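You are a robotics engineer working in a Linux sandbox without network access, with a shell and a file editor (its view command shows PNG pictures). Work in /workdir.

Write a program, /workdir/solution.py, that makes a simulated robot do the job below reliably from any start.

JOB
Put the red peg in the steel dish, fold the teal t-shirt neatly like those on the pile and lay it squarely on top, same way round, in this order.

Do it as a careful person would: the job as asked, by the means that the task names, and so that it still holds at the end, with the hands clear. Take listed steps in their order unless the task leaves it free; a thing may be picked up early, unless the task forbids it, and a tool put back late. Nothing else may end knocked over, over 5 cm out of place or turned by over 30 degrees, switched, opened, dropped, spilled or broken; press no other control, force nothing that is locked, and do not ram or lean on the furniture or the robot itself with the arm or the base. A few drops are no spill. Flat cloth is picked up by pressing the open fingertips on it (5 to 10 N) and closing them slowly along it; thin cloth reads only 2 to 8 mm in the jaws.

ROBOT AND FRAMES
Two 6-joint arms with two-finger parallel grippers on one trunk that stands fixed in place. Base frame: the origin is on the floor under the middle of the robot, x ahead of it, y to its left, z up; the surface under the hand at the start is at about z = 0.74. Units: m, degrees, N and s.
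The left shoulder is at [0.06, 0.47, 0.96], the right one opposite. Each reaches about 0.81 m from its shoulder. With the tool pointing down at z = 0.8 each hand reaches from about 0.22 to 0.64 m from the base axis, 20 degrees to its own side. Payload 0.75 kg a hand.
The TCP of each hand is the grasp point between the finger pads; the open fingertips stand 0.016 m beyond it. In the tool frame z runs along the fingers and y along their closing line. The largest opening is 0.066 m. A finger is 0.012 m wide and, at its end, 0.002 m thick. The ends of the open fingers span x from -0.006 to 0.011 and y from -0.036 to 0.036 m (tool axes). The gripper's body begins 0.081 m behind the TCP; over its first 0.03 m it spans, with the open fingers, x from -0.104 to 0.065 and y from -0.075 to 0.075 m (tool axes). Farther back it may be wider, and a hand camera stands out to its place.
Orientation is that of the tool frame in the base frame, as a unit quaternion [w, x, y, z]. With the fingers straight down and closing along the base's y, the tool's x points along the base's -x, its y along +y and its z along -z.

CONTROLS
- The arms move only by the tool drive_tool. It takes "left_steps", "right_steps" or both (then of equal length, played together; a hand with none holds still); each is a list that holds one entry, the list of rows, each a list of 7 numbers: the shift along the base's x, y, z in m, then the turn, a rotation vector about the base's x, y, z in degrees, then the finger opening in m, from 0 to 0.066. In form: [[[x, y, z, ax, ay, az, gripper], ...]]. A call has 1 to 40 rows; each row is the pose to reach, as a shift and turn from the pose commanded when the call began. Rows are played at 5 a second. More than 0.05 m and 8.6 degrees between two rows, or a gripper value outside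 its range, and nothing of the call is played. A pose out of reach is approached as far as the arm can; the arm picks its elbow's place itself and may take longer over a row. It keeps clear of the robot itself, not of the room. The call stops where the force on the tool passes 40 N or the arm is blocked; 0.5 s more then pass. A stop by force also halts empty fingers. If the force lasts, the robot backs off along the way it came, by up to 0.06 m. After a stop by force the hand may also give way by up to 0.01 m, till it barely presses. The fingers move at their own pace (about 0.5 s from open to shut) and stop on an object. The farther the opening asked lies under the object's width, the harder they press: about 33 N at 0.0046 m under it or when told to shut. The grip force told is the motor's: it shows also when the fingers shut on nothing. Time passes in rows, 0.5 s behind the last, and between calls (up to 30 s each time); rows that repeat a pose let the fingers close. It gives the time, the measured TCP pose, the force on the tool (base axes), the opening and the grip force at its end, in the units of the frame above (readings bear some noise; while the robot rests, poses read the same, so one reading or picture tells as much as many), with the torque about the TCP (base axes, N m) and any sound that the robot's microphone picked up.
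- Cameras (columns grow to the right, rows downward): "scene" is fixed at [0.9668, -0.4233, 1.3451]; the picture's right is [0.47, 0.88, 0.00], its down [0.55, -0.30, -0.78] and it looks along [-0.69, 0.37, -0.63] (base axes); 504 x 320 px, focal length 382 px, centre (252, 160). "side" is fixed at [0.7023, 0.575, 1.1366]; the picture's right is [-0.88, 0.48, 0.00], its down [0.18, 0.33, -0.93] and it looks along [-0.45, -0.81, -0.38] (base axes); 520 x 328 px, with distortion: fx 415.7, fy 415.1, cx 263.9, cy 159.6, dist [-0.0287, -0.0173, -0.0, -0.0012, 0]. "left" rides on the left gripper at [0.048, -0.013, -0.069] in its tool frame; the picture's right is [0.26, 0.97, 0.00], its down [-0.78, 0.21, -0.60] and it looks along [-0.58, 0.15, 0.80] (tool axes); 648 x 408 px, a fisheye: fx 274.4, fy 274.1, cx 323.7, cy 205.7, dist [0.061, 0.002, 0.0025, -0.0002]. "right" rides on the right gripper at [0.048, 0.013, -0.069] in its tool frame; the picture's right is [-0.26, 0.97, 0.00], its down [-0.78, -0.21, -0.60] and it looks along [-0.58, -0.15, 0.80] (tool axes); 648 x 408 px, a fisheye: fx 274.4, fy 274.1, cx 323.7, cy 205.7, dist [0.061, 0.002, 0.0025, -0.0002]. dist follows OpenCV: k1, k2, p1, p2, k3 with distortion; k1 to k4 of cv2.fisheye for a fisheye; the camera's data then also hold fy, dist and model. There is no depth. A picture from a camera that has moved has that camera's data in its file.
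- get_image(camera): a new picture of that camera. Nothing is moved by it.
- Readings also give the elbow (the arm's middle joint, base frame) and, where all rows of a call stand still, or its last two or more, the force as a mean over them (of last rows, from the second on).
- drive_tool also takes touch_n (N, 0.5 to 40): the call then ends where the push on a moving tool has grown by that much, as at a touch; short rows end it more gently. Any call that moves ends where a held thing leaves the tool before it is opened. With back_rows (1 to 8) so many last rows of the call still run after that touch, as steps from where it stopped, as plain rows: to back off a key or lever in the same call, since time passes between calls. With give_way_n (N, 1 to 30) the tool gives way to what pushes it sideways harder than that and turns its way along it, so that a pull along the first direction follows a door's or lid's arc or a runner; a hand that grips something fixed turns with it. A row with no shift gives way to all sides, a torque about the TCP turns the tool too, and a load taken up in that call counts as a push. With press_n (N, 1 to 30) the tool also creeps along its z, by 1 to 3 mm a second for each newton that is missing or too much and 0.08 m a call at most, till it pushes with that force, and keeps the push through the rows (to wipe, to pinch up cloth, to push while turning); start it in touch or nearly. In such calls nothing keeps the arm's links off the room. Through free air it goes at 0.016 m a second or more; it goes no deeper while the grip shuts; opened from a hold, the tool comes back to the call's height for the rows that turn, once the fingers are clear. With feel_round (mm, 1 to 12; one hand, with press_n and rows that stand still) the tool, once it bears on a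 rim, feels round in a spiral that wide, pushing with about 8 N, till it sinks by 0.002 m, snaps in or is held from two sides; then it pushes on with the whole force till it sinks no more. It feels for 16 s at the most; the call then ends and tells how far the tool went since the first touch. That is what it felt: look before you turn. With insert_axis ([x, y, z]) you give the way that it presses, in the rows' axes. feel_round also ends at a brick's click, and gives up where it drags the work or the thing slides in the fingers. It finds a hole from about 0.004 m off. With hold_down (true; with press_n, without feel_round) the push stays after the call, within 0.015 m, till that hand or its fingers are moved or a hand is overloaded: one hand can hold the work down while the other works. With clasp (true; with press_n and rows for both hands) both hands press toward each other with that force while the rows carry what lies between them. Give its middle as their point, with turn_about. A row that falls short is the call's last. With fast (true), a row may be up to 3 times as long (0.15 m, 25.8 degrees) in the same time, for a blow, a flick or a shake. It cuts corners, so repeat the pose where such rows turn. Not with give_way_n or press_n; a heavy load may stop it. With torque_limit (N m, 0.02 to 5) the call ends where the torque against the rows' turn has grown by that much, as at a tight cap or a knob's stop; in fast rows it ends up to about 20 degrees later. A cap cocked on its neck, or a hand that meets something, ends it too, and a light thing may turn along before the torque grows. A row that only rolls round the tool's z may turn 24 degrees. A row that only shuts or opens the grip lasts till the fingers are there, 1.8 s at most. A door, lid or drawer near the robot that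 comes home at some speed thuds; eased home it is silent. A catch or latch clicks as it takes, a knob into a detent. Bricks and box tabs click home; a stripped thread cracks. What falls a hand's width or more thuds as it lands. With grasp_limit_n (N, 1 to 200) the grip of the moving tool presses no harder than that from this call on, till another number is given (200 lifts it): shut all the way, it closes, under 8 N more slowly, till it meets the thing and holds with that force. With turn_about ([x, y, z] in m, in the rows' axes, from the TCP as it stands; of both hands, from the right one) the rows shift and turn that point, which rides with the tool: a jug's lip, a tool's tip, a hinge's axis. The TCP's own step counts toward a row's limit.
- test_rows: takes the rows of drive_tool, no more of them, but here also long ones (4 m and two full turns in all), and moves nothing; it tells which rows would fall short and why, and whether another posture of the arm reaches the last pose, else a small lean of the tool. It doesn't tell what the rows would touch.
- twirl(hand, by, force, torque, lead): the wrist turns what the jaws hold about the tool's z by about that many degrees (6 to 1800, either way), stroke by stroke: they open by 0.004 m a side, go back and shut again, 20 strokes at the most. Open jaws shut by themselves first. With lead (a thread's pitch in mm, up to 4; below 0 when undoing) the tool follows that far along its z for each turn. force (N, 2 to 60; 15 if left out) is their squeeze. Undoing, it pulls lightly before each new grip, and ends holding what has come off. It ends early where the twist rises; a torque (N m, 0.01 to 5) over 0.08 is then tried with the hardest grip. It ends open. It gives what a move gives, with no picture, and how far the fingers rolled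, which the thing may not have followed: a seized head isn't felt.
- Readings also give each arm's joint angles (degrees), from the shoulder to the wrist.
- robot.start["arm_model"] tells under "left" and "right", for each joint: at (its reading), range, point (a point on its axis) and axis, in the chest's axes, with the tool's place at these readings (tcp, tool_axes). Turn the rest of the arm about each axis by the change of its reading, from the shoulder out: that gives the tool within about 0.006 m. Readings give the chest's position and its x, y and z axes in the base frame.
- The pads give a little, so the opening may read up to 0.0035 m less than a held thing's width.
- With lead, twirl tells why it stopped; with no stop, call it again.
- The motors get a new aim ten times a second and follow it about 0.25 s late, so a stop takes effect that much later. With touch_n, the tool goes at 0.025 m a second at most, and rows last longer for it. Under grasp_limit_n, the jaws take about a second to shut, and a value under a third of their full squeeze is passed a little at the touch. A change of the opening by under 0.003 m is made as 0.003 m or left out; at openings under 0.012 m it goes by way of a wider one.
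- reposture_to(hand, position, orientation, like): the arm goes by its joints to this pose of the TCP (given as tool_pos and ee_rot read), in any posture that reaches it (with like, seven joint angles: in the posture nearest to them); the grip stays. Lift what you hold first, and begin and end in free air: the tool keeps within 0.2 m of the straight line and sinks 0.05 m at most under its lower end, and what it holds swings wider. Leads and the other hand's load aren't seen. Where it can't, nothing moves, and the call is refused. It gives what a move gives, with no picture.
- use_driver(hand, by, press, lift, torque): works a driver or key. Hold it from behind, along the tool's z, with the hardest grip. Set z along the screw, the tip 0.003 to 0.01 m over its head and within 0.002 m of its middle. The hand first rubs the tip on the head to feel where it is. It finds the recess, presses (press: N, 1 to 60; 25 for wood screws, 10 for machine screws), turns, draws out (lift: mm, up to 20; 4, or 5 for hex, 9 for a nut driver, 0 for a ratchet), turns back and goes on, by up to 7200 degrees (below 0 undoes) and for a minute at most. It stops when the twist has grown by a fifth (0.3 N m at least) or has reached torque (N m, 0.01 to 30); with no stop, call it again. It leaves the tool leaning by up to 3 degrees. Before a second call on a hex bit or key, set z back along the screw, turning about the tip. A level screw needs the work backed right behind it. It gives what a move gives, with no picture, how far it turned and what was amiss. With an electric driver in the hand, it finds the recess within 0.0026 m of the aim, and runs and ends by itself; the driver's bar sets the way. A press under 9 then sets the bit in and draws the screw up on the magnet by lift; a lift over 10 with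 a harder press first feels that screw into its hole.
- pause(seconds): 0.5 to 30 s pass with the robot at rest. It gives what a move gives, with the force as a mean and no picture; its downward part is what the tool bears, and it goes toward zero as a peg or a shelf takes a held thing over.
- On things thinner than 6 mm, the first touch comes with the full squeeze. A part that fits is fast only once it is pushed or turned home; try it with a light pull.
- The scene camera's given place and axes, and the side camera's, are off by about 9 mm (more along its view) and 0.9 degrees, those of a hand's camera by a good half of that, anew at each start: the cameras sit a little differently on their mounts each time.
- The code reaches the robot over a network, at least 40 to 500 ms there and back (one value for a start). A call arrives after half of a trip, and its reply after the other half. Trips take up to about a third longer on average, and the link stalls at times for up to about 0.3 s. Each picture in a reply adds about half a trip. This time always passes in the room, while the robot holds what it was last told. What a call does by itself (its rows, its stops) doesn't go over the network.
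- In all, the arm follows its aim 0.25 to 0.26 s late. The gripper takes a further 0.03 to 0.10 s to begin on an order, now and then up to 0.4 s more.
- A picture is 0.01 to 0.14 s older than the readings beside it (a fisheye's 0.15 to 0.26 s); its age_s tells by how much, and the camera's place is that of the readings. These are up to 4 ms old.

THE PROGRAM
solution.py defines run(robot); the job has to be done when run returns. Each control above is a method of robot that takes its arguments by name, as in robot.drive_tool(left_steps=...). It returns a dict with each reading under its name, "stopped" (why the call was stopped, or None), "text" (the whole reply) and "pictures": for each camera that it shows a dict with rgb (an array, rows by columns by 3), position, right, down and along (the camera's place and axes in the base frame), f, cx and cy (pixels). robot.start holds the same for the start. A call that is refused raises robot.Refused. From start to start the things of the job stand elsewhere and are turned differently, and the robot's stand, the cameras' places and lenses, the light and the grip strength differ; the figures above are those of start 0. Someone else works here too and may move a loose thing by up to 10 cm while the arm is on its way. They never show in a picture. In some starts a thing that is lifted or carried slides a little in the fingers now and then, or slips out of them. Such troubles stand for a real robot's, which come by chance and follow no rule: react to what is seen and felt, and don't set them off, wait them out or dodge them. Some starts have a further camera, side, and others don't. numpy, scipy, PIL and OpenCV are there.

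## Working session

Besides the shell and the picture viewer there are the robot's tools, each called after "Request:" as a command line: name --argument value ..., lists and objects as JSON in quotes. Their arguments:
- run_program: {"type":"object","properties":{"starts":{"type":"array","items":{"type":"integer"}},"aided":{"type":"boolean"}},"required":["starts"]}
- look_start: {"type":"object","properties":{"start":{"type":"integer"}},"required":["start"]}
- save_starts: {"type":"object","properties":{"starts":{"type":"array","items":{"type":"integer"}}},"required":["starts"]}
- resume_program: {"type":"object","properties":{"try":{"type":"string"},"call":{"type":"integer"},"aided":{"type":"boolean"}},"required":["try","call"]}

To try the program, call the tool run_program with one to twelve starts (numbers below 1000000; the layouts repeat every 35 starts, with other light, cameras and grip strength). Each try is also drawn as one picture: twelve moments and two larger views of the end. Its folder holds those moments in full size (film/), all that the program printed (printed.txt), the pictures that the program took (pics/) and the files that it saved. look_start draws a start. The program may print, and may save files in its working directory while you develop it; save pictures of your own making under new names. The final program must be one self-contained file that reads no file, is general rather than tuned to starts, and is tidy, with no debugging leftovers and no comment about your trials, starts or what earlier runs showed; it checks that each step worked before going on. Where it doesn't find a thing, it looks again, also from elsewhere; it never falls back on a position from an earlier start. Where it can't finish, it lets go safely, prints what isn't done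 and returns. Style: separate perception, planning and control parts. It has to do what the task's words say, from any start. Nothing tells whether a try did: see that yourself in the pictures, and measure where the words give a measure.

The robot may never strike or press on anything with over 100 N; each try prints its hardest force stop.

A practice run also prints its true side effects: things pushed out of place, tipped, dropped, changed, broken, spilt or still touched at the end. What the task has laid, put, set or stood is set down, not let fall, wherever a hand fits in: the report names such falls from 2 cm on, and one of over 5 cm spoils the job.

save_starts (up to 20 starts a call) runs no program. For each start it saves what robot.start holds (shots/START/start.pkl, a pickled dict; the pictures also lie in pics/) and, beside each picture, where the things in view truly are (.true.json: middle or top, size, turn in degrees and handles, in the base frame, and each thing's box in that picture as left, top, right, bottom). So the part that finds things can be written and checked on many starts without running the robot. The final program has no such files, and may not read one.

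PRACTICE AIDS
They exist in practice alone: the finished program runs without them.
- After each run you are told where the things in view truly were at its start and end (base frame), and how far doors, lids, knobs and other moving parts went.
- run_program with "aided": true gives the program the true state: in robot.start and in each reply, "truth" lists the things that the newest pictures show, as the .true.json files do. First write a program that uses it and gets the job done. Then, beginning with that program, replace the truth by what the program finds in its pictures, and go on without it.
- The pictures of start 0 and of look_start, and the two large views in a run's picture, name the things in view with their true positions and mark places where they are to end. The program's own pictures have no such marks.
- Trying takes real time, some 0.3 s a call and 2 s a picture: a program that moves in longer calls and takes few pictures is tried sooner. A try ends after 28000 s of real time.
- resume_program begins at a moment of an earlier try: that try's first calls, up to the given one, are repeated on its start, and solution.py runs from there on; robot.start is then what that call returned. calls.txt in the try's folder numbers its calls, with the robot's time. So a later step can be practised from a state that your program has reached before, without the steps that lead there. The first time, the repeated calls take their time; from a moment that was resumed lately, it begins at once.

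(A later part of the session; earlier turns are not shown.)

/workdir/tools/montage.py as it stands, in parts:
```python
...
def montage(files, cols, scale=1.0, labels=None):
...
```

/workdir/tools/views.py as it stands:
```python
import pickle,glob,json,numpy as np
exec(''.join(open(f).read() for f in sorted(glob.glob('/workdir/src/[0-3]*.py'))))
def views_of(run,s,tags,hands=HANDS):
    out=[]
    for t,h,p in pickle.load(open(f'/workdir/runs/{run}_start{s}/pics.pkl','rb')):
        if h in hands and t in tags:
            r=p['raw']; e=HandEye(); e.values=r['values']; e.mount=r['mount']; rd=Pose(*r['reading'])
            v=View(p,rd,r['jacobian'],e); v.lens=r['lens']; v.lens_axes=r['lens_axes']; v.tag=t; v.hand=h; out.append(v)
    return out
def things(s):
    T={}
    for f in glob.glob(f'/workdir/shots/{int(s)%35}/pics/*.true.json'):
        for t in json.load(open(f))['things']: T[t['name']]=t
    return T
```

Request:
run_program --starts '[0,1,2,3,4,5,6,7,8,9,10,11]'

```text
start 0: the program ran to its end; ended at 272 s after 149 calls; force stops 0; side effects: none; picture: runs/018_start0/film.png
truly, at the start (base frame, m): red peg middle [0.318, -0.205, 0.748], turned -177.0 degrees; tee dish top [0.56, -0.35, 0.744], turned -90.0 degrees; teal t-shirt middle [0.492, 0.151, 0.742], its own corners (two of the hem, then the upper outer ends) [[0.312, -0.07, 0.742], [0.225, 0.252, 0.742], [0.537, 0.425, 0.743], [0.668, -0.062, 0.743]], the middle of its top edge [0.688, 0.204, 0.742], 100% lying open; folded orange t-shirt middle [0.345, -0.433, 0.792], turned -87.0 degrees; folded yellow t-shirt middle [0.358, -0.431, 0.771], turned -86.0 degrees; steel dish middle [0.56, -0.35, 0.754], turned -90.0 degrees; folded red t-shirt middle [0.351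, -0.428, 0.75], turned -89.0 degrees; red peg box middle [0.43, -0.605, 0.755], turned -3.0 degrees; yellow laundry soap middle [0.295, -0.605, 0.755], turned 3.0 degrees; green starch box middle [0.42, -0.7, 0.756], turned 1.0 degrees; purple whitener bottle middle [0.53, -0.71, 0.775], turned -90.0 degrees
truly, at the end (base frame, m): red peg middle [0.553, -0.352, 0.752], turned 88.0 degrees; tee dish top [0.56, -0.35, 0.744], turned -90.0 degrees; teal t-shirt middle [0.346, -0.416, 0.817], its own corners (two of the hem, then the upper outer ends) [[0.474, -0.344, 0.794], [0.468, -0.464, 0.819], [0.349, -0.376, 0.815], [0.339, -0.485, 0.823]], the middle of its top edge [0.427, -0.378, 0.812], 26% lying open; folded yellow t-shirt middle [0.358, -0.437, 0.771], turned -96.0 degrees; folded orange t-shirt middle [0.355, -0.449, 0.792], turned -88.0 degrees; steel dish middle [0.56, -0.35, 0.754], turned -90.0 degrees; folded red t-shirt middle [0.35, -0.447, 0.75], turned -84.0 degrees; green key cap middle [0.37, 0.485, 0.75], turned 180.0 degrees; silver key cap middle [0.295, 0.485, 0.75], turned 180.0 degrees; silver key cap middle [0.37, 0.54, 0.75], turned 180.0 degrees; silver key cap middle [0.295, 0.54, 0.75], turned 180.0 degrees; black display block middle [0.465, 0.54, 0.746], turned -90.0 degrees; red peg box middle [0.43, -0.605, 0.755], turned -3.0 degrees; silver key cap middle [0.37, 0.595, 0.75], turned 180.0 degrees; yellow laundry soap middle [0.295, -0.605, 0.755], turned 3.0 degrees; red key cap middle [0.295, 0.595, 0.75], turned 180.0 degrees

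start 1: the program ran to its end; ended at 215 s after 149 calls; force stops 0; side effects: none; picture: runs/018_start1/film.png
truly, at the start (base frame, m): red peg middle [0.264, -0.159, 0.748], turned -177.0 degrees; tee dish top [0.56, -0.35, 0.744], turned -90.0 degrees; teal t-shirt middle [0.465, 0.13, 0.742], its own corners (two of the hem, then the upper outer ends) [[0.257, -0.065, 0.742], [0.214, 0.265, 0.742], [0.547, 0.395, 0.743], [0.611, -0.106, 0.743]], the middle of its top edge [0.666, 0.156, 0.742], 100% lying open; folded orange t-shirt middle [0.358, -0.343, 0.792], turned -92.0 degrees; folded yellow t-shirt middle [0.369, -0.346, 0.771], turned -91.0 degrees; folded red t-shirt middle [0.362, -0.342, 0.75], turned -93.0 degrees; steel dish middle [0.56, -0.35, 0.754], turned -90.0 degrees; red peg box middle [0.43, -0.605, 0.755], turned -3.0 degrees; yellow laundry soap middle [0.295, -0.605, 0.755], turned 3.0 degrees
truly, at the end (base frame, m): red peg middle [0.557, -0.351, 0.752], turned 92.0 degrees; tee dish top [0.559, -0.35, 0.744], turned -90.0 degrees; teal t-shirt middle [0.352, -0.316, 0.816], its own corners (two of the hem, then the upper outer ends) [[0.477, -0.269, 0.793], [0.457, -0.36, 0.822], [0.353, -0.267, 0.817], [0.36, -0.364, 0.811]], the middle of its top edge [0.442, -0.299, 0.812], 25% lying open; folded orange t-shirt middle [0.358, -0.343, 0.792], turned -92.0 degrees; folded yellow t-shirt middle [0.369, -0.346, 0.771], turned -91.0 degrees; folded red t-shirt middle [0.362, -0.342, 0.75], turned -93.0 degrees; steel dish middle [0.559, -0.35, 0.754], turned -90.0 degrees; green key cap middle [0.37, 0.485, 0.75], turned 180.0 degrees; silver key cap middle [0.295, 0.485, 0.75], turned 180.0 degrees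; silver key cap middle [0.37, 0.54, 0.75], turned 180.0 degrees; silver key cap middle [0.295, 0.54, 0.75], turned 180.0 degrees; black display block middle [0.465, 0.54, 0.746], turned -90.0 degrees; silver key cap middle [0.37, 0.595, 0.75], turned 180.0 degrees; red key cap middle [0.295, 0.595, 0.75], turned 180.0 degrees

start 2: the program ran to its end; ended at 216 s after 149 calls; force stops 0; side effects: none; picture: runs/018_start2/film.png
truly, at the start (base frame, m): red peg middle [0.306, -0.18, 0.748], turned 37.0 degrees; tee dish top [0.56, -0.35, 0.744], turned -90.0 degrees; teal t-shirt middle [0.471, 0.111, 0.742], its own corners (two of the hem, then the upper outer ends) [[0.265, -0.086, 0.742], [0.219, 0.243, 0.742], [0.55, 0.377, 0.743], [0.62, -0.123, 0.743]], the middle of its top edge [0.672, 0.139, 0.742], 100% lying open; folded orange t-shirt middle [0.347, -0.411, 0.792], turned -90.0 degrees; folded yellow t-shirt middle [0.36, -0.412, 0.771], turned -89.0 degrees; steel dish middle [0.56, -0.35, 0.754], turned -90.0 degrees; folded red t-shirt middle [0.351, -0.409, 0.75], turned -91.0 degrees; red peg box middle [0.43, -0.605, 0.755], turned -3.0 degrees; yellow laundry soap middle [0.295, -0.605, 0.755], turned 3.0 degrees; green starch box middle [0.42, -0.7, 0.756], turned 1.0 degrees; purple whitener bottle middle [0.53, -0.71, 0.775], turned -90.0 degrees
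truly, at the end (base frame, m): red peg middle [0.55, -0.356, 0.752], turned -92.0 degrees; tee dish top [0.56, -0.35, 0.744], turned -90.0 degrees; teal t-shirt middle [0.339, -0.408, 0.816], its own corners (two of the hem, then the upper outer ends) [[0.453, -0.325, 0.791], [0.466, -0.427, 0.815], [0.341, -0.363, 0.815], [0.357, -0.454, 0.809]], the middle of its top edge [0.428, -0.401, 0.821], 26% lying open; folded yellow t-shirt middle [0.36, -0.413, 0.771], turned -88.0 degrees; folded orange t-shirt middle [0.348, -0.423, 0.792], turned -89.0 degrees; folded red t-shirt middle [0.351, -0.409, 0.75], turned -91.0 degrees; steel dish middle [0.56, -0.35, 0.754], turned -90.0 degrees; green key cap middle [0.37, 0.485, 0.75], turned 180.0 degrees; silver key cap middle [0.295, 0.485, 0.75], turned 180.0 degrees; silver key cap middle [0.37, 0.54, 0.75], turned 180.0 degrees; silver key cap middle [0.295, 0.54, 0.75], turned 180.0 degrees; black display block middle [0.465, 0.54, 0.746], turned -90.0 degrees; silver key cap middle [0.37, 0.595, 0.75], turned 180.0 degrees; red key cap middle [0.295, 0.595, 0.75], turned 180.0 degrees; red peg box middle [0.43, -0.605, 0.755], turned -3.0 degrees; yellow laundry soap middle [0.295, -0.605, 0.755], turned 3.0 degrees

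start 3: the program ran to its end; ended at 228 s after 157 calls; force stops 0; side effects: none; picture: runs/018_start3/film.png
truly, at the start (base frame, m): red peg middle [0.437, -0.194, 0.748], turned 38.0 degrees; tee dish top [0.56, -0.35, 0.744], turned -90.0 degrees; teal t-shirt middle [0.517, 0.13, 0.742], its own corners (two of the hem, then the upper outer ends) [[0.31, -0.066, 0.742], [0.265, 0.264, 0.742], [0.597, 0.395, 0.743], [0.665, -0.105, 0.743]], the middle of its top edge [0.718, 0.157, 0.742], 100% lying open; folded orange t-shirt middle [0.342, -0.424, 0.792], turned -88.0 degrees; folded yellow t-shirt middle [0.355, -0.423, 0.771], turned -87.0 degrees; folded red t-shirt middle [0.347, -0.42, 0.75], turned -90.0 degrees; steel dish middle [0.56, -0.35, 0.754], turned -90.0 degrees
truly, at the end (base frame, m): red peg middle [0.557, -0.359, 0.752], turned -94.0 degrees; tee dish top [0.565, -0.351, 0.744], turned -90.0 degrees; teal t-shirt middle [0.35, -0.338, 0.787], its own corners (two of the hem, then the upper outer ends) [[0.466, -0.327, 0.748], [0.399, -0.398, 0.808], [0.324, -0.289, 0.759], [0.376, -0.268, 0.755]], the middle of its top edge [0.395, -0.2, 0.745], 27% lying open; folded orange t-shirt middle [0.342, -0.434, 0.792], turned -88.0 degrees; folded yellow t-shirt middle [0.355, -0.426, 0.771], turned -87.0 degrees; folded red t-shirt middle [0.348, -0.422, 0.75], turned -89.0 degrees; steel dish middle [0.565, -0.351, 0.754], turned -90.0 degrees; green key cap middle [0.37, 0.485, 0.75], turned 180.0 degrees; silver key cap middle [0.295, 0.485, 0.75], turned 180.0 degrees; silver key cap middle [0.37, 0.54, 0.75], turned 180.0 degrees; silver key cap middle [0.295, 0.54, 0.75], turned 180.0 degrees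; black display block middle [0.465, 0.54, 0.746], turned -90.0 degrees; silver key cap middle [0.37, 0.595, 0.75], turned 180.0 degrees; red key cap middle [0.295, 0.595, 0.75], turned 180.0 degrees; red peg box middle [0.43, -0.605, 0.755], turned -3.0 degrees; yellow laundry soap middle [0.295, -0.605, 0.755], turned 3.0 degrees

start 4: the program ran to its end; ended at 213 s after 149 calls; force stops 0; side effects: child tee is still touched; picture: runs/018_start4/film.png
truly, at the start (base frame, m): red peg middle [0.341, -0.177, 0.748], turned 46.0 degrees; tee dish top [0.51, -0.35, 0.744], turned -90.0 degrees; teal t-shirt middle [0.431, 0.15, 0.742], its own corners (two of the hem, then the upper outer ends) [[0.219, -0.041, 0.742], [0.183, 0.29, 0.742], [0.518, 0.413, 0.743], [0.573, -0.089, 0.743]], the middle of its top edge [0.633, 0.172, 0.742], 100% lying open; steel dish middle [0.51, -0.35, 0.754], turned -90.0 degrees; folded orange t-shirt middle [0.294, -0.401, 0.792], turned -92.0 degrees; red peg box middle [0.38, -0.605, 0.755], turned -3.0 degrees; folded yellow t-shirt middle [0.305, -0.403, 0.771], turned -91.0 degrees; folded red t-shirt middle [0.298, -0.4, 0.75], turned -93.0 degrees; purple whitener bottle middle [0.48, -0.71, 0.775], turned -90.0 degrees; green starch box middle [0.37, -0.7, 0.756], turned 1.0 degrees; yellow laundry soap middle [0.245, -0.605, 0.755], turned 3.0 degrees; blue detergent bar middle [0.24, -0.7, 0.753], turned -2.0 degrees; leaflet middle [0.714, -0.81, 0.873], turned -90.0 degrees
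truly, at the end (base frame, m): red peg middle [0.502, -0.36, 0.752], turned -89.0 degrees; tee dish top [0.51, -0.35, 0.744], turned -90.0 degrees; teal t-shirt middle [0.276, -0.375, 0.809], its own corners (two of the hem, then the upper outer ends) [[0.402, -0.294, 0.754], [0.407, -0.428, 0.807], [0.279, -0.328, 0.806], [0.275, -0.438, 0.813]], the middle of its top edge [0.362, -0.345, 0.81], 25% lying open; folded yellow t-shirt middle [0.306, -0.413, 0.771], turned -88.0 degrees; folded red t-shirt middle [0.298, -0.408, 0.75], turned -91.0 degrees; folded orange t-shirt middle [0.295, -0.436, 0.792], turned -86.0 degrees; steel dish middle [0.51, -0.35, 0.754], turned -90.0 degrees; green key cap middle [0.32, 0.485, 0.75], turned 180.0 degrees; silver key cap middle [0.245, 0.485, 0.75], turned 180.0 degrees; silver key cap middle [0.32, 0.54, 0.75], turned -180.0 degrees; black display block middle [0.415, 0.54, 0.746], turned -90.0 degrees; silver key cap middle [0.245, 0.54, 0.75], turned -180.0 degrees; silver key cap middle [0.32, 0.595, 0.75], turned 180.0 degrees; red key cap middle [0.245, 0.595, 0.75], turned 180.0 degrees; red peg box middle [0.38, -0.605, 0.755], turned -3.0 degrees; yellow laundry soap middle [0.245, -0.605, 0.755], turned 3.0 degrees

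start 5: the program ran to its end; ended at 258 s after 149 calls; force stops 0; side effects: none; picture: runs/018_start5/film.png
truly, at the start (base frame, m): red peg middle [0.348, -0.059, 0.748], turned -24.0 degrees; tee dish top [0.51, -0.3, 0.744], turned -90.0 degrees; teal t-shirt middle [0.462, 0.195, 0.742], its own corners (two of the hem, then the upper outer ends) [[0.244, 0.011, 0.742], [0.218, 0.343, 0.742], [0.557, 0.456, 0.743], [0.596, -0.047, 0.743]], the middle of its top edge [0.664, 0.211, 0.742], 100% lying open; folded orange t-shirt middle [0.299, -0.359, 0.792], turned -96.0 degrees; folded yellow t-shirt middle [0.309, -0.365, 0.771], turned -95.0 degrees; folded red t-shirt middle [0.303, -0.361, 0.75], turned -97.0 degrees; steel dish middle [0.51, -0.3, 0.754], turned -90.0 degrees
truly, at the end (base frame, m): red peg middle [0.504, -0.308, 0.752], turned -87.0 degrees; tee dish top [0.51, -0.3, 0.744], turned -90.0 degrees; teal t-shirt middle [0.286, -0.342, 0.818], its own corners (two of the hem, then the upper outer ends) [[0.412, -0.279, 0.811], [0.388, -0.389, 0.812], [0.299, -0.31, 0.813], [0.29, -0.371, 0.807]], the middle of its top edge [0.372, -0.35, 0.82], 24% lying open; folded yellow t-shirt middle [0.309, -0.367, 0.771], turned -94.0 degrees; folded red t-shirt middle [0.303, -0.362, 0.75], turned -97.0 degrees; folded orange t-shirt middle [0.298, -0.376, 0.792], turned -94.0 degrees; steel dish middle [0.51, -0.3, 0.754], turned -90.0 degrees; green key cap middle [0.32, 0.535, 0.75], turned 180.0 degrees; silver key cap middle [0.245, 0.535, 0.75], turned 180.0 degrees; silver key cap middle [0.32, 0.59, 0.75], turned 180.0 degrees; black display block middle [0.415, 0.59, 0.746], turned -90.0 degrees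; silver key cap middle [0.245, 0.59, 0.75], turned 180.0 degrees; red peg box middle [0.38, -0.555, 0.755], turned -3.0 degrees; yellow laundry soap middle [0.245, -0.555, 0.755], turned 3.0 degrees; silver key cap middle [0.32, 0.645, 0.75], turned 180.0 degrees

start 6: the program ran to its end; ended at 29 s after 22 calls; force stops 0; side effects: none; picture: runs/018_start6/film.png
truly, at the start (base frame, m): red peg middle [0.283, -0.172, 0.748], turned -126.0 degrees; tee dish top [0.56, -0.35, 0.744], turned -90.0 degrees; teal t-shirt middle [0.493, 0.182, 0.742], its own corners (two of the hem, then the upper outer ends) [[0.288, -0.016, 0.742], [0.24, 0.314, 0.742], [0.571, 0.448, 0.743], [0.643, -0.052, 0.743]], the middle of its top edge [0.694, 0.211, 0.742], 100% lying open; folded orange t-shirt middle [0.343, -0.39, 0.792], turned -87.0 degrees; folded yellow t-shirt middle [0.356, -0.388, 0.771], turned -86.0 degrees; folded red t-shirt middle [0.349, -0.385, 0.75], turned -88.0 degrees; steel dish middle [0.56, -0.35, 0.754], turned -90.0 degrees; yellow laundry soap middle [0.295, -0.605, 0.755], turned 3.0 degrees; red peg box middle [0.43, -0.605, 0.755], turned -3.0 degrees
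truly, at the end (base frame, m): red peg middle [0.25, -0.247, 0.748], turned -127.0 degrees; tee dish top [0.56, -0.35, 0.744], turned -90.0 degrees; teal t-shirt middle [0.493, 0.182, 0.742], its own corners (two of the hem, then the upper outer ends) [[0.288, -0.016, 0.742], [0.24, 0.314, 0.742], [0.571, 0.448, 0.743], [0.643, -0.052, 0.743]], the middle of its top edge [0.694, 0.211, 0.742], 100% lying open; steel dish middle [0.56, -0.35, 0.754], turned -90.0 degrees; silver key cap middle [0.295, 0.485, 0.75], turned 180.0 degrees; folded orange t-shirt middle [0.343, -0.39, 0.792], turned -87.0 degrees; folded yellow t-shirt middle [0.356, -0.388, 0.771], turned -86.0 degrees; green key cap middle [0.37, 0.485, 0.75], turned 180.0 degrees; folded red t-shirt middle [0.349, -0.385, 0.75], turned -88.0 degrees; silver key cap middle [0.295, 0.54, 0.75], turned -180.0 degrees; silver key cap middle [0.37, 0.54, 0.75], turned -180.0 degrees; red key cap middle [0.295, 0.595, 0.75], turned 180.0 degrees; black display block middle [0.465, 0.54, 0.746], turned -90.0 degrees; silver key cap middle [0.37, 0.595, 0.75], turned 180.0 degrees; red peg box middle [0.43, -0.605, 0.755], turned -3.0 degrees
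EXC TypeError: unsupported operand type(s) for +: 'NoneType' and 'float'

start 7: the program ran to its end; ended at 240 s after 149 calls; force stops 0; side effects: none; picture: runs/018_start7/film.png
truly, at the start (base frame, m): red peg middle [0.386, -0.184, 0.748], turned 26.0 degrees; tee dish top [0.51, -0.35, 0.744], turned -90.0 degrees; teal t-shirt middle [0.453, 0.11, 0.742], its own corners (two of the hem, then the upper outer ends) [[0.254, -0.095, 0.742], [0.196, 0.233, 0.742], [0.522, 0.378, 0.743], [0.61, -0.118, 0.743]], the middle of its top edge [0.653, 0.145, 0.742], 100% lying open; folded orange t-shirt middle [0.302, -0.422, 0.792], turned -91.0 degrees; folded yellow t-shirt middle [0.313, -0.425, 0.771], turned -90.0 degrees; steel dish middle [0.51, -0.35, 0.754], turned -90.0 degrees; folded red t-shirt middle [0.306, -0.421, 0.75], turned -93.0 degrees; red peg box middle [0.38, -0.605, 0.755], turned -3.0 degrees; yellow laundry soap middle [0.245, -0.605, 0.755], turned 3.0 degrees
truly, at the end (base frame, m): red peg middle [0.508, -0.355, 0.752], turned -89.0 degrees; tee dish top [0.51, -0.35, 0.744], turned -90.0 degrees; teal t-shirt middle [0.291, -0.412, 0.815], its own corners (two of the hem, then the upper outer ends) [[0.361, -0.36, 0.803], [0.409, -0.414, 0.815], [0.301, -0.368, 0.815], [0.298, -0.464, 0.813]], the middle of its top edge [0.372, -0.398, 0.83], 24% lying open; folded yellow t-shirt middle [0.313, -0.425, 0.771], turned -90.0 degrees; folded red t-shirt middle [0.306, -0.422, 0.75], turned -93.0 degrees; folded orange t-shirt middle [0.303, -0.451, 0.792], turned -89.0 degrees; steel dish middle [0.51, -0.35, 0.754], turned -90.0 degrees; green key cap middle [0.32, 0.485, 0.75], turned 180.0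 degrees; silver key cap middle [0.245, 0.485, 0.75], turned 180.0 degrees; silver key cap middle [0.32, 0.54, 0.75], turned 180.0 degrees; black display block middle [0.415, 0.54, 0.746], turned -90.0 degrees; silver key cap middle [0.245, 0.54, 0.75], turned 180.0 degrees; red peg box middle [0.38, -0.605, 0.755], turned -3.0 degrees; silver key cap middle [0.32, 0.595, 0.75], turned 180.0 degrees; yellow laundry soap middle [0.245, -0.605, 0.755], turned 3.0 degrees; red key cap middle [0.245, 0.595, 0.75], turned 180.0 degrees

start 8: the program ran to its end; ended at 200 s after 149 calls; force stops 0; side effects: none; picture: runs/018_start8/film.png
truly, at the start (base frame, m): red peg middle [0.49, -0.211, 0.748], turned -106.0 degrees; tee dish top [0.56, -0.35, 0.744], turned -90.0 degrees; teal t-shirt middle [0.498, 0.147, 0.742], its own corners (two of the hem, then the upper outer ends) [[0.321, -0.077, 0.742], [0.23, 0.243, 0.742], [0.539, 0.421, 0.743], [0.677, -0.065, 0.743]], the middle of its top edge [0.693, 0.202, 0.742], 100% lying open; folded orange t-shirt middle [0.344, -0.417, 0.792], turned -94.0 degrees; folded yellow t-shirt middle [0.354, -0.422, 0.771], turned -93.0 degrees; folded red t-shirt middle [0.348, -0.418, 0.75], turned -95.0 degrees; steel dish middle [0.56, -0.35, 0.754], turned -90.0 degrees; red peg box middle [0.43, -0.605, 0.755], turned -3.0 degrees; yellow laundry soap middle [0.295, -0.605, 0.755], turned 3.0 degrees
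truly, at the end (base frame, m): red peg middle [0.557, -0.355, 0.752], turned 92.0 degrees; tee dish top [0.558, -0.35, 0.744], turned -90.0 degrees; teal t-shirt middle [0.33, -0.395, 0.814], its own corners (two of the hem, then the upper outer ends) [[0.458, -0.325, 0.793], [0.419, -0.419, 0.808], [0.345, -0.363, 0.813], [0.345, -0.438, 0.808]], the middle of its top edge [0.423, -0.373, 0.814], 24% lying open; folded yellow t-shirt middle [0.354, -0.424, 0.771], turned -92.0 degrees; folded red t-shirt middle [0.348, -0.42, 0.75], turned -95.0 degrees; folded orange t-shirt middle [0.343, -0.438, 0.792], turned -91.0 degrees; steel dish middle [0.558, -0.35, 0.754], turned -90.0 degrees; green key cap middle [0.37, 0.485, 0.75], turned 180.0 degrees; silver key cap middle [0.295, 0.485, 0.75], turned 180.0 degrees; silver key cap middle [0.37, 0.54, 0.75], turned -180.0 degrees; silver key cap middle [0.295, 0.54, 0.75], turned -180.0 degrees; black display block middle [0.465, 0.54, 0.746], turned -90.0 degrees; silver key cap middle [0.37, 0.595, 0.75], turned 180.0 degrees; red key cap middle [0.295, 0.595, 0.75], turned 180.0 degrees; red peg box middle [0.43, -0.605, 0.755], turned -3.0 degrees; yellow laundry soap middle [0.295, -0.605, 0.755], turned 3.0 degrees

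start 9: the program ran to its end; ended at 208 s after 149 calls; force stops 0; side effects: none; picture: runs/018_start9/film.png
truly, at the start (base frame, m): red peg middle [0.332, -0.154, 0.748], turned -148.0 degrees; tee dish top [0.51, -0.3, 0.744], turned -90.0 degrees; teal t-shirt middle [0.438, 0.18, 0.742], its own corners (two of the hem, then the upper outer ends) [[0.222, -0.006, 0.742], [0.193, 0.326, 0.742], [0.531, 0.442, 0.743], [0.574, -0.061, 0.743]], the middle of its top edge [0.64, 0.198, 0.742], 100% lying open; folded orange t-shirt middle [0.297, -0.328, 0.792], turned -95.0 degrees; folded yellow t-shirt middle [0.307, -0.334, 0.771], turned -94.0 degrees; folded red t-shirt middle [0.301, -0.33, 0.75], turned -97.0 degrees; steel dish middle [0.51, -0.3, 0.754], turned -90.0 degrees; red peg box middle [0.38, -0.555, 0.755], turned -3.0 degrees; yellow laundry soap middle [0.245, -0.555, 0.755], turned 3.0 degrees
truly, at the end (base frame, m): red peg middle [0.508, -0.307, 0.752], turned 89.0 degrees; tee dish top [0.51, -0.3, 0.744], turned -90.0 degrees; teal t-shirt middle [0.298, -0.29, 0.811], its own corners (two of the hem, then the upper outer ends) [[0.45, -0.23, 0.748], [0.36, -0.314, 0.832], [0.296, -0.255, 0.813], [0.304, -0.331, 0.808]], the middle of its top edge [0.384, -0.277, 0.81], 25% lying open; folded orange t-shirt middle [0.297, -0.33, 0.792], turned -95.0 degrees; folded yellow t-shirt middle [0.307, -0.334, 0.771], turned -94.0 degrees; folded red t-shirt middle [0.301, -0.33, 0.75], turned -97.0 degrees; steel dish middle [0.51, -0.3, 0.754], turned -90.0 degrees; green key cap middle [0.32, 0.535, 0.75], turned 180.0 degrees; silver key cap middle [0.245, 0.535, 0.75], turned 180.0 degrees; silver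 key cap middle [0.32, 0.59, 0.75], turned 180.0 degrees; black display block middle [0.415, 0.59, 0.746], turned -90.0 degrees; silver key cap middle [0.245, 0.59, 0.75], turned 180.0 degrees; silver key cap middle [0.32, 0.645, 0.75], turned 180.0 degrees; red key cap middle [0.245, 0.645, 0.75], turned 180.0 degrees

start 10: the program ran to its end; ended at 207 s after 149 calls; force stops 0; side effects: none; picture: runs/018_start10/film.png
truly, at the start (base frame, m): red peg middle [0.321, -0.154, 0.748], turned 130.0 degrees; tee dish top [0.51, -0.3, 0.744], turned -90.0 degrees; teal t-shirt middle [0.455, 0.173, 0.742], its own corners (two of the hem, then the upper outer ends) [[0.214, 0.022, 0.742], [0.235, 0.354, 0.742], [0.586, 0.418, 0.743], [0.554, -0.086, 0.743]], the middle of its top edge [0.658, 0.161, 0.742], 100% lying open; folded orange t-shirt middle [0.307, -0.352, 0.792], turned -90.0 degrees; folded yellow t-shirt middle [0.32, -0.353, 0.771], turned -89.0 degrees; folded red t-shirt middle [0.311, -0.35, 0.75], turned -91.0 degrees; steel dish middle [0.51, -0.3, 0.754], turned -90.0 degrees
truly, at the end (base frame, m): red peg middle [0.506, -0.302, 0.752], turned 92.0 degrees; tee dish top [0.51, -0.3, 0.744], turned -90.0 degrees; teal t-shirt middle [0.303, -0.358, 0.819], its own corners (two of the hem, then the upper outer ends) [[0.434, -0.312, 0.782], [0.403, -0.363, 0.82], [0.317, -0.321, 0.818], [0.299, -0.416, 0.807]], the middle of its top edge [0.387, -0.36, 0.817], 22% lying open; folded yellow t-shirt middle [0.32, -0.357, 0.771], turned -89.0 degrees; folded orange t-shirt middle [0.306, -0.367, 0.792], turned -90.0 degrees; folded red t-shirt middle [0.311, -0.353, 0.75], turned -91.0 degrees; steel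 dish middle [0.51, -0.3, 0.754], turned -90.0 degrees; green key cap middle [0.32, 0.535, 0.75], turned 180.0 degrees; silver key cap middle [0.245, 0.535, 0.75], turned 180.0 degrees; silver key cap middle [0.32, 0.59, 0.75], turned 180.0 degrees; black display block middle [0.415, 0.59, 0.746], turned -90.0 degrees; silver key cap middle [0.245, 0.59, 0.75], turned 180.0 degrees; red peg box middle [0.38, -0.555, 0.755], turned -3.0 degrees; yellow laundry soap middle [0.245, -0.555, 0.755], turned 3.0 degrees; silver key cap middle [0.32, 0.645, 0.75], turned 180.0 degrees; red key cap middle [0.245, 0.645, 0.75], turned 180.0 degrees

start 11: the program ran to its end; ended at 228 s after 149 calls; force stops 0; side effects: none; picture: runs/018_start11/film.png
truly, at the start (base frame, m): red peg middle [0.444, -0.211, 0.748], turned -60.0 degrees; tee dish top [0.56, -0.35, 0.744], turned -90.0 degrees; teal t-shirt middle [0.471, 0.111, 0.742], its own corners (two of the hem, then the upper outer ends) [[0.265, -0.086, 0.742], [0.219, 0.243, 0.742], [0.55, 0.377, 0.743], [0.62, -0.123, 0.743]], the middle of its top edge [0.672, 0.139, 0.742], 100% lying open; folded orange t-shirt middle [0.344, -0.411, 0.792], turned -87.0 degrees; folded yellow t-shirt middle [0.357, -0.41, 0.771], turned -86.0 degrees; folded red t-shirt middle [0.351, -0.407, 0.75], turned -89.0 degrees; steel dish middle [0.56, -0.35, 0.754], turned -90.0 degrees; red peg box middle [0.43, -0.605, 0.755], turned -3.0 degrees; yellow laundry soap middle [0.295, -0.605, 0.755], turned 3.0 degrees
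truly, at the end (base frame, m): red peg middle [0.556, -0.351, 0.752], turned -89.0 degrees; tee dish top [0.56, -0.35, 0.744], turned -90.0 degrees; teal t-shirt middle [0.335, -0.395, 0.813], its own corners (two of the hem, then the upper outer ends) [[0.474, -0.334, 0.81], [0.449, -0.419, 0.811], [0.338, -0.346, 0.816], [0.349, -0.437, 0.807]], the middle of its top edge [0.423, -0.369, 0.821], 28% lying open; folded yellow t-shirt middle [0.357, -0.411, 0.771], turned -86.0 degrees; folded orange t-shirt middle [0.345, -0.426, 0.792], turned -87.0 degrees; folded red t-shirt middle [0.351, -0.408, 0.75], turned -89.0 degrees; steel dish middle [0.56, -0.35, 0.754], turned -90.0 degrees; green key cap middle [0.37, 0.485, 0.75], turned 180.0 degrees; silver key cap middle [0.295, 0.485, 0.75], turned 180.0 degrees; silver key cap middle [0.37, 0.54, 0.75], turned 180.0 degrees; silver key cap middle [0.295, 0.54, 0.75], turned 180.0 degrees; black display block middle [0.465, 0.54, 0.746], turned -90.0 degrees; silver key cap middle [0.37, 0.595, 0.75], turned 180.0 degrees; red key cap middle [0.295, 0.595, 0.75], turned 180.0 degrees; red peg box middle [0.43, -0.605, 0.755], turned -3.0 degrees; yellow laundry soap middle [0.295, -0.605, 0.755], turned 3.0 degrees
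```

```bash
cd /workdir; python3 tools/top.py 018 0,1,2,3,4,5,7,8,9,10,11 4 1.05 0.14,0.52,-0.58,-0.2,0.82 end; cp viz/m1.png viz/a.png; python3 tools/crop.py 018 0,1,2,4,5,7 5 300 "bundle pinch:right:0:0.335,-0.06,0.76,0.16" hanging:scene:0:0.335,-0.12,0.80,0.16 hanging:scene:1:P,0.03,0.2 laying:scene:0:P,0.03,0.2 laid:scene:0:P,0.03,0.2
```

```text
(no output)
```

View /workdir/viz/a.png

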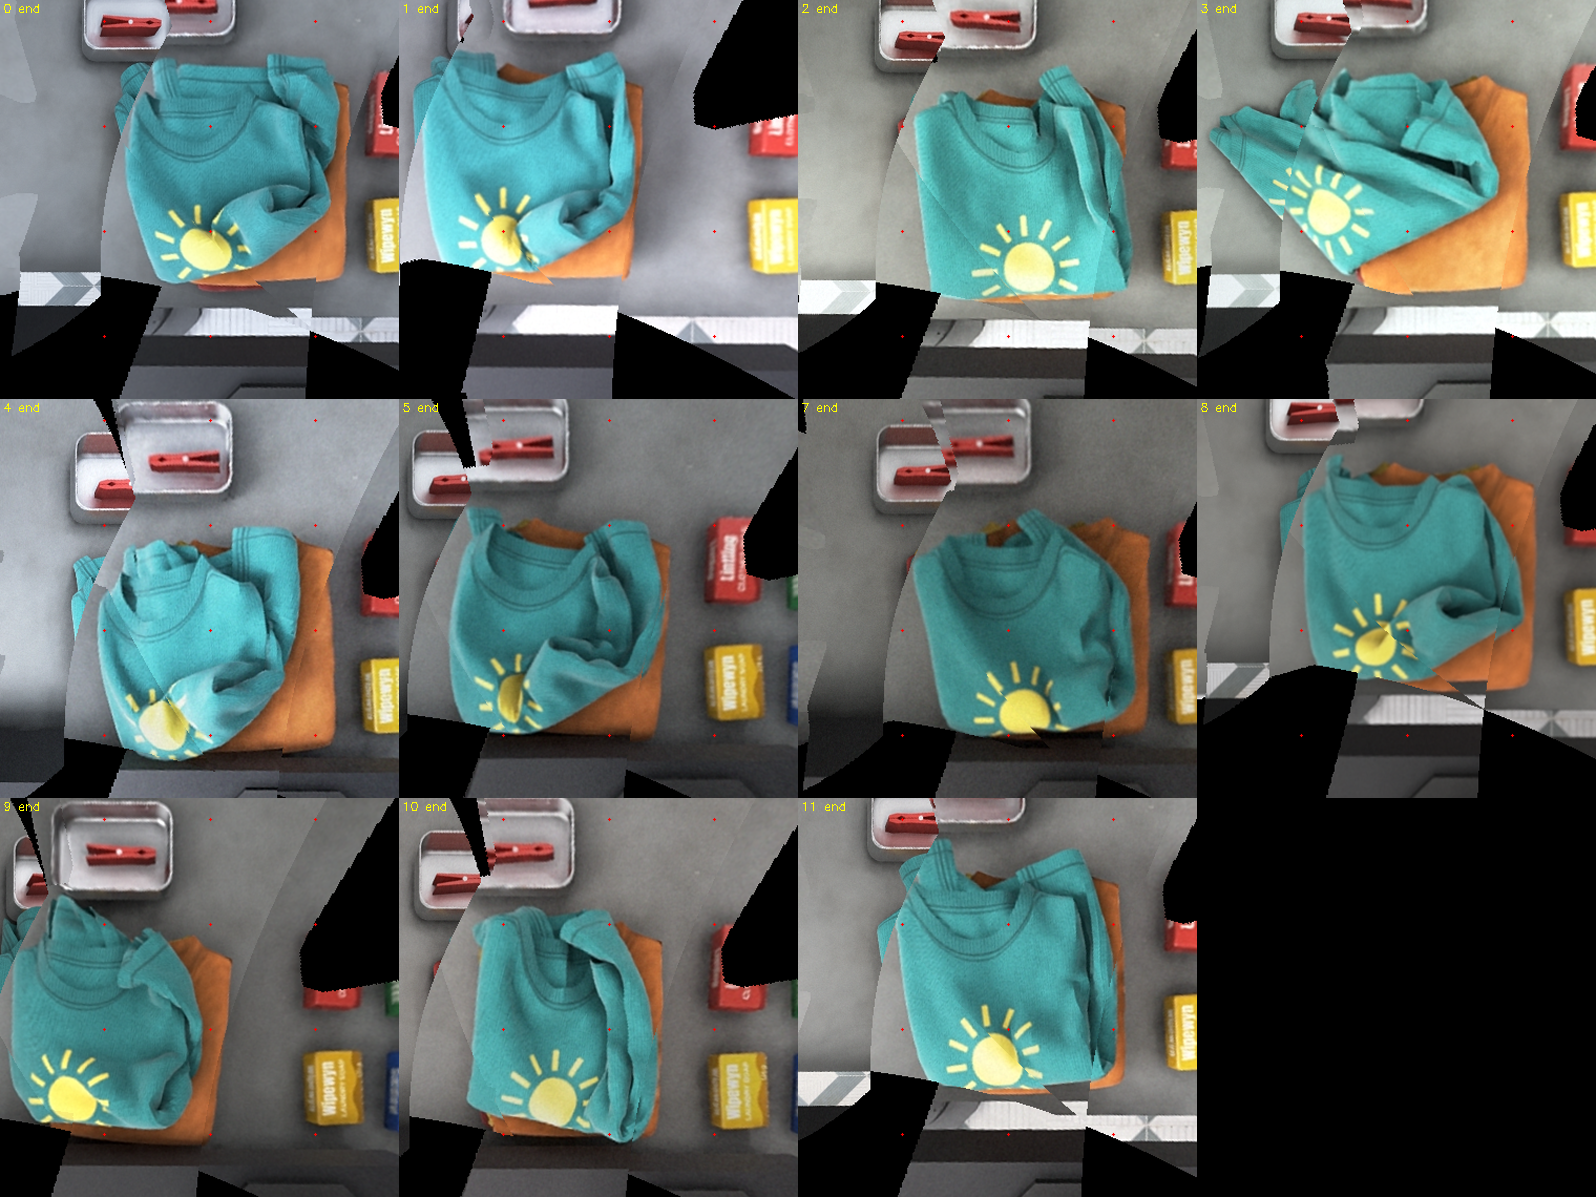

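View /workdir/viz/m1.png

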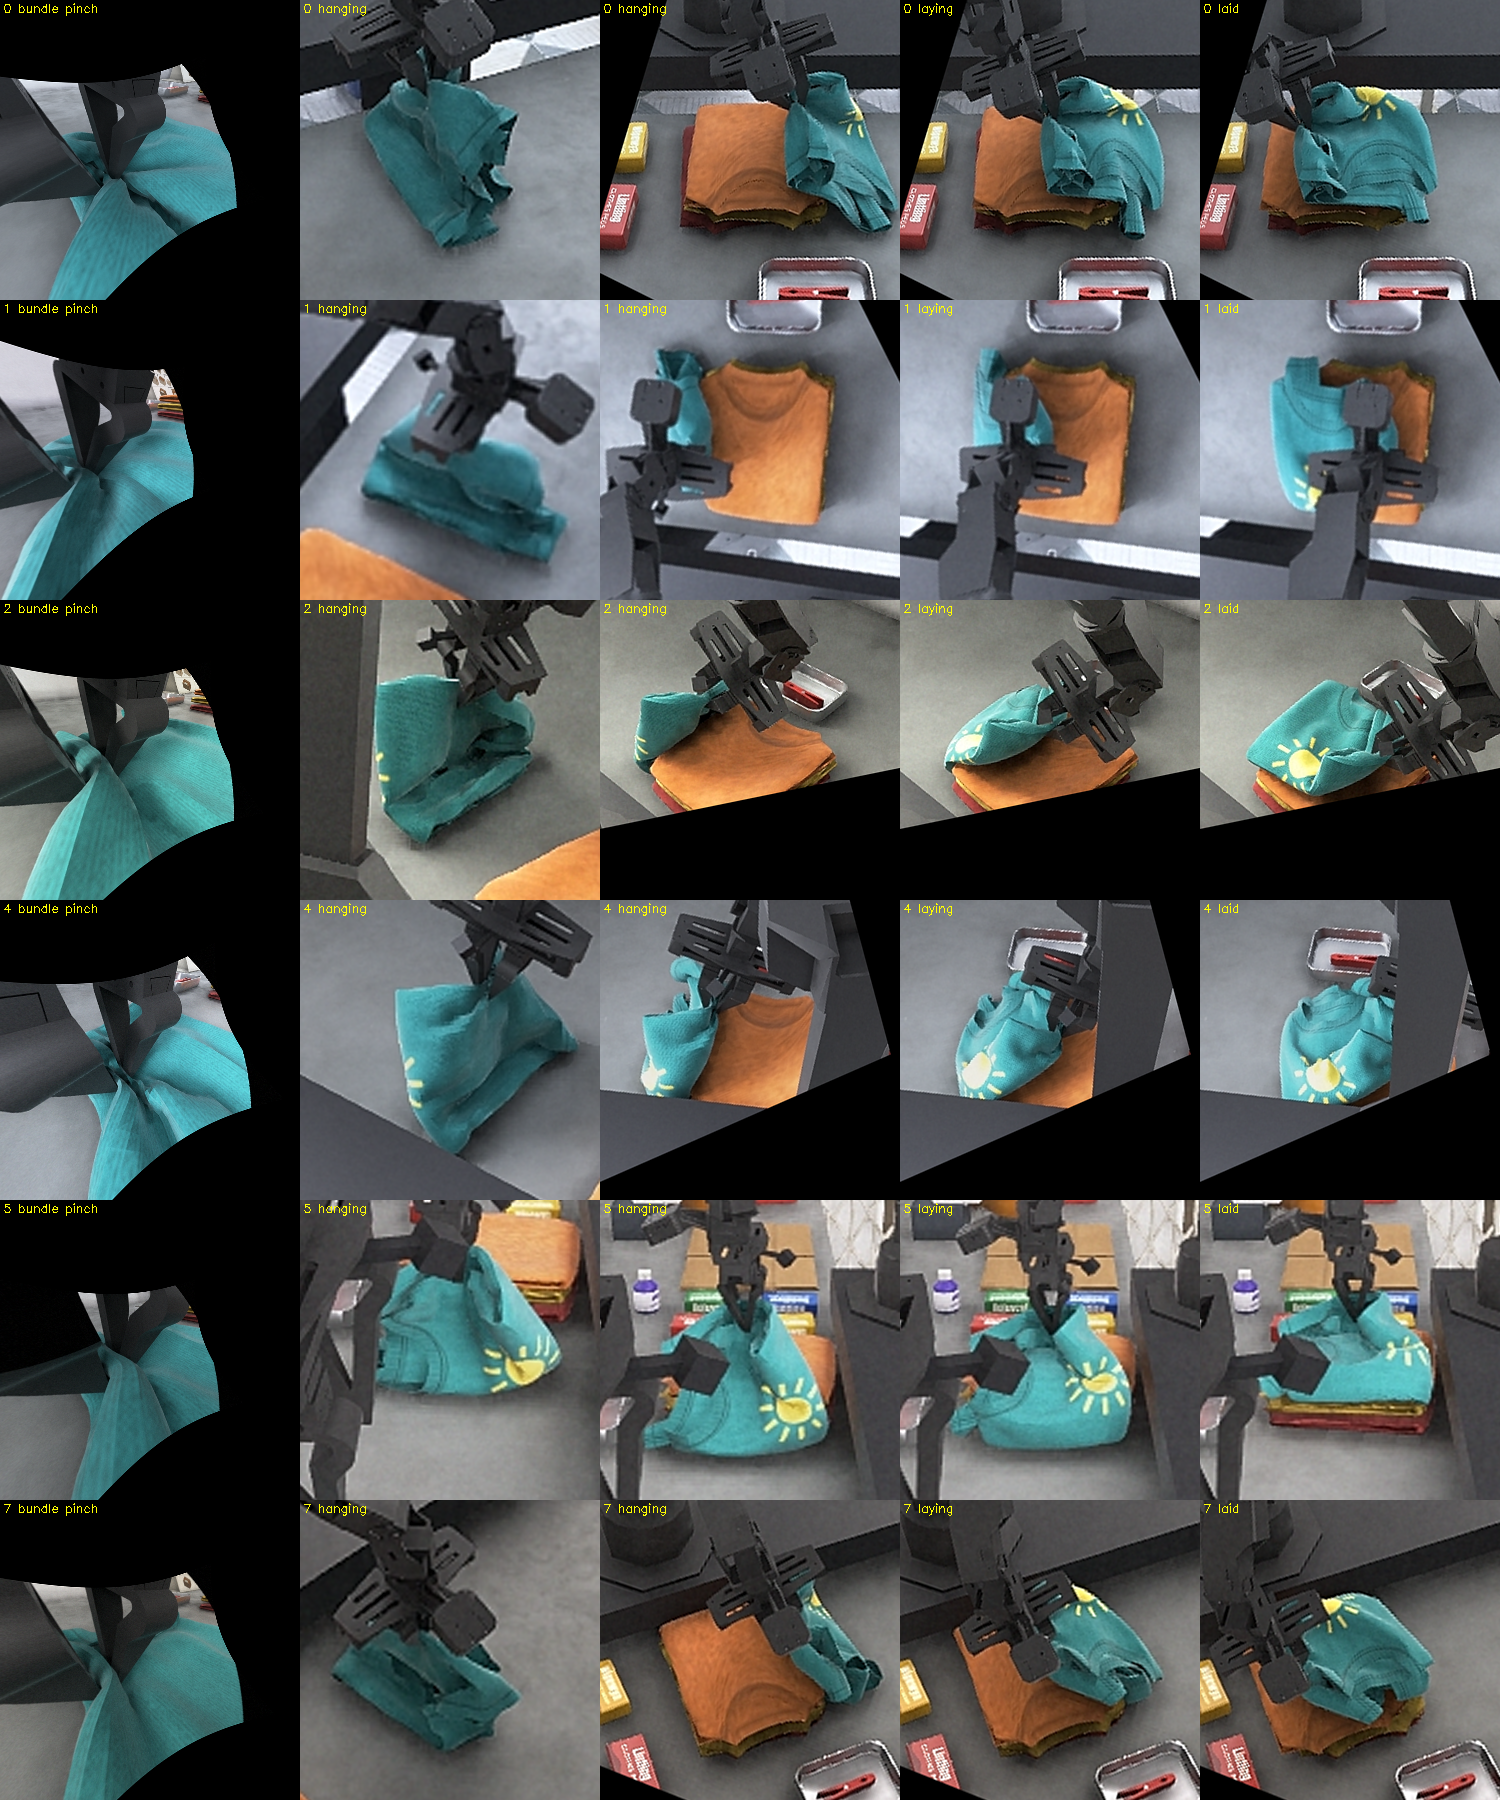

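```bash
cd /workdir; python3 tools/strip.py 018 0,1,2,3,4,5,7,8,9,10,11 8 0.75 0.18,0.48,0.13,0.762 half bundle;  sed -n '/^== side/,$p' runs/018_start6/log.txt | cut -c1-200 | head -12; grep -h '!!\|MISSED' runs/018_*/log.txt | cut -c1-250
```

```text
== side
t=16.4 right tip [ 0.33  -0.39   1.068] err [3. 5. 8.] dR [ 1.5 -0.1  0.1] F [ 0.1  0.7 -6.6] w 0.0661
t=19.8 right tip [ 0.386 -0.327  1.06 ] err [ 2.  3. -1.] dR [-0.2  0.6 -0.6] F [-15.2  -5.6 -10.3] w 0.0661
  seams 4.62 0.68
  THINGS peg ([0.286, -0.173], 52) dish ([0.565, -0.352], 88) pile (([0.348, -0.391], 4), array([0.179, 0.221, 0.796]))
== peg
t=24.2 right tip [ 0.285 -0.18   0.856] err [-1. -6. -4.] dR [-0.7 -0.6  0.8] F [ 0.7 -1.1  4.1] w 0.0661
t=26.0 right tip [ 0.285 -0.175  0.788] err [-2. -2. -2.] dR [ 0.3 -0.   0.3] F [2.2 3.3 6.3] w 0.0661
== dish
t=29.1 right tip [ 0.489 -0.22   0.885] err [1. 2. 5.] dR [ 0.   0.4 -0.6] F [-21.5 -10.3  -2.5] w 0.0
  dish score 0.07672774791717529
  THINGS peg ([0.286, -0.173], 52) dish ([0.565, -0.352], 88) pile (([0.348, -0.391], 4), array([0.179, 0.221, 0.796]))
  MISSED ['right']
```

View /workdir/viz/m1.png

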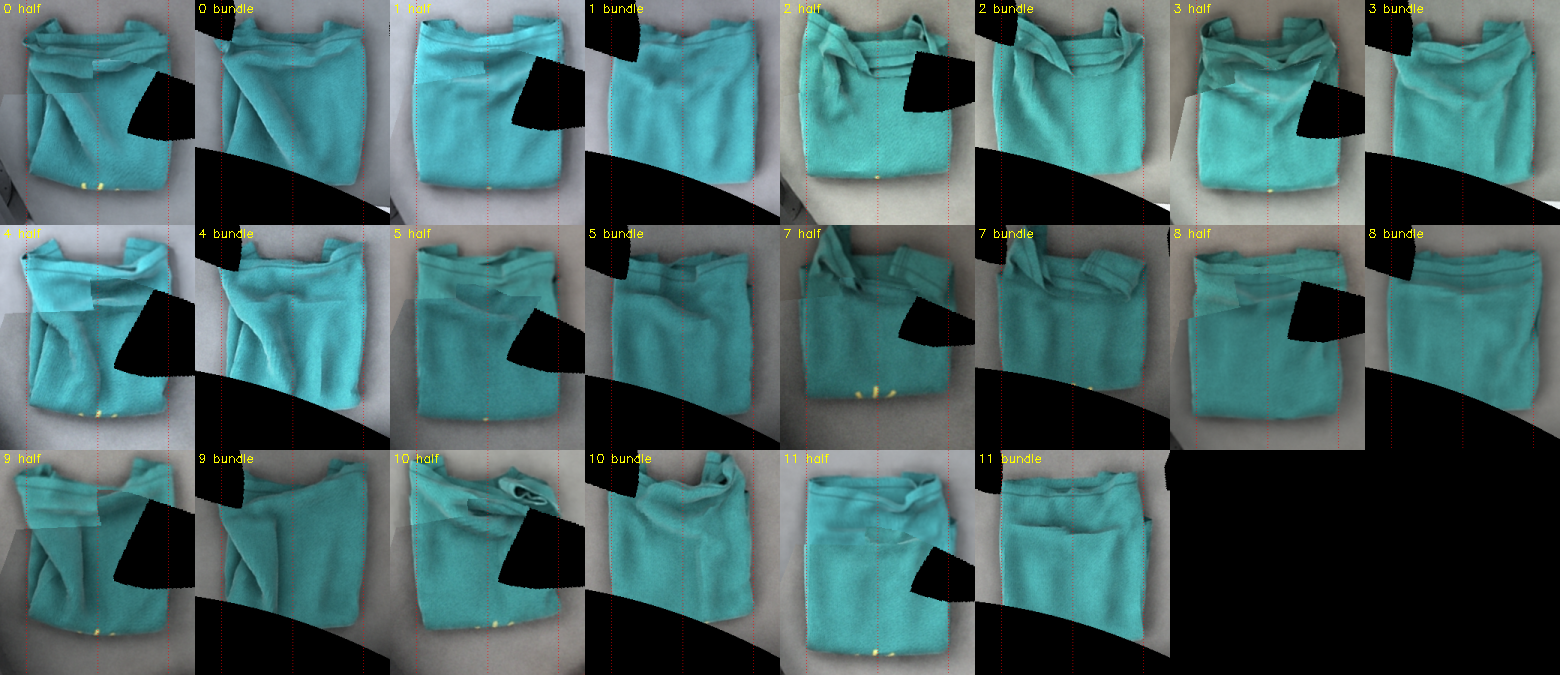

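```bash
cd /workdir; cat > tools/hand.py <<'E'
import sys,pickle; sys.path.insert(0,'tools')
from geo import *; from montage import montage
# hand.py run starts cols size tag:cam:i:r ... : view of the hand camera, level, aimed at a point just under the fingertips
run,starts,cols,size=sys.argv[1],sys.argv[2].split(','),int(sys.argv[3]),int(sys.argv[4]); ims=[];labs=[]
for s in starts:
    A=pickle.load(open(f'runs/{run}_start{s}/pics.pkl','rb'))
    for spec in sys.argv[5:]:
        t,cam,i,r=spec.split(':'); L=[p for tag,k,p in A if tag==t and k==cam]
        if not L: ims.append(np.zeros((size,size,3),np.uint8)); labs.append(''); continue
        im=L[int(i)]['rgb'][:,:,::-1]; r=int(r); cx=324+(8 if cam=='left' else -8); y0=max(0,min(408-2*r,235-r))
        ims.append(cv2.resize(im[y0:y0+2*r,cx-r:cx+r],(size,size),interpolation=cv2.INTER_CUBIC)); labs.append(f'{s} {t} {cam[0]}')
cv2.imwrite('viz/m1.png',montage(ims,cols,1.0,labs))
E
python3 tools/hand.py 018 0,4,9,1,8,2 6 260 "half hover:left:0:200" "half pinch:left:0:150" "half lifted:left:0:200" "half lifted:right:0:200" "half over:left:0:200" "half over:right:0:200"; cp viz/m1.png viz/a.png; python3 tools/crop.py 018 0,1,2,3,4,5,7,8,9,10,11 6 260 "half lifted:scene:0:0.31,-0.11,0.87,0.2"
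```

```text
(no output)
```

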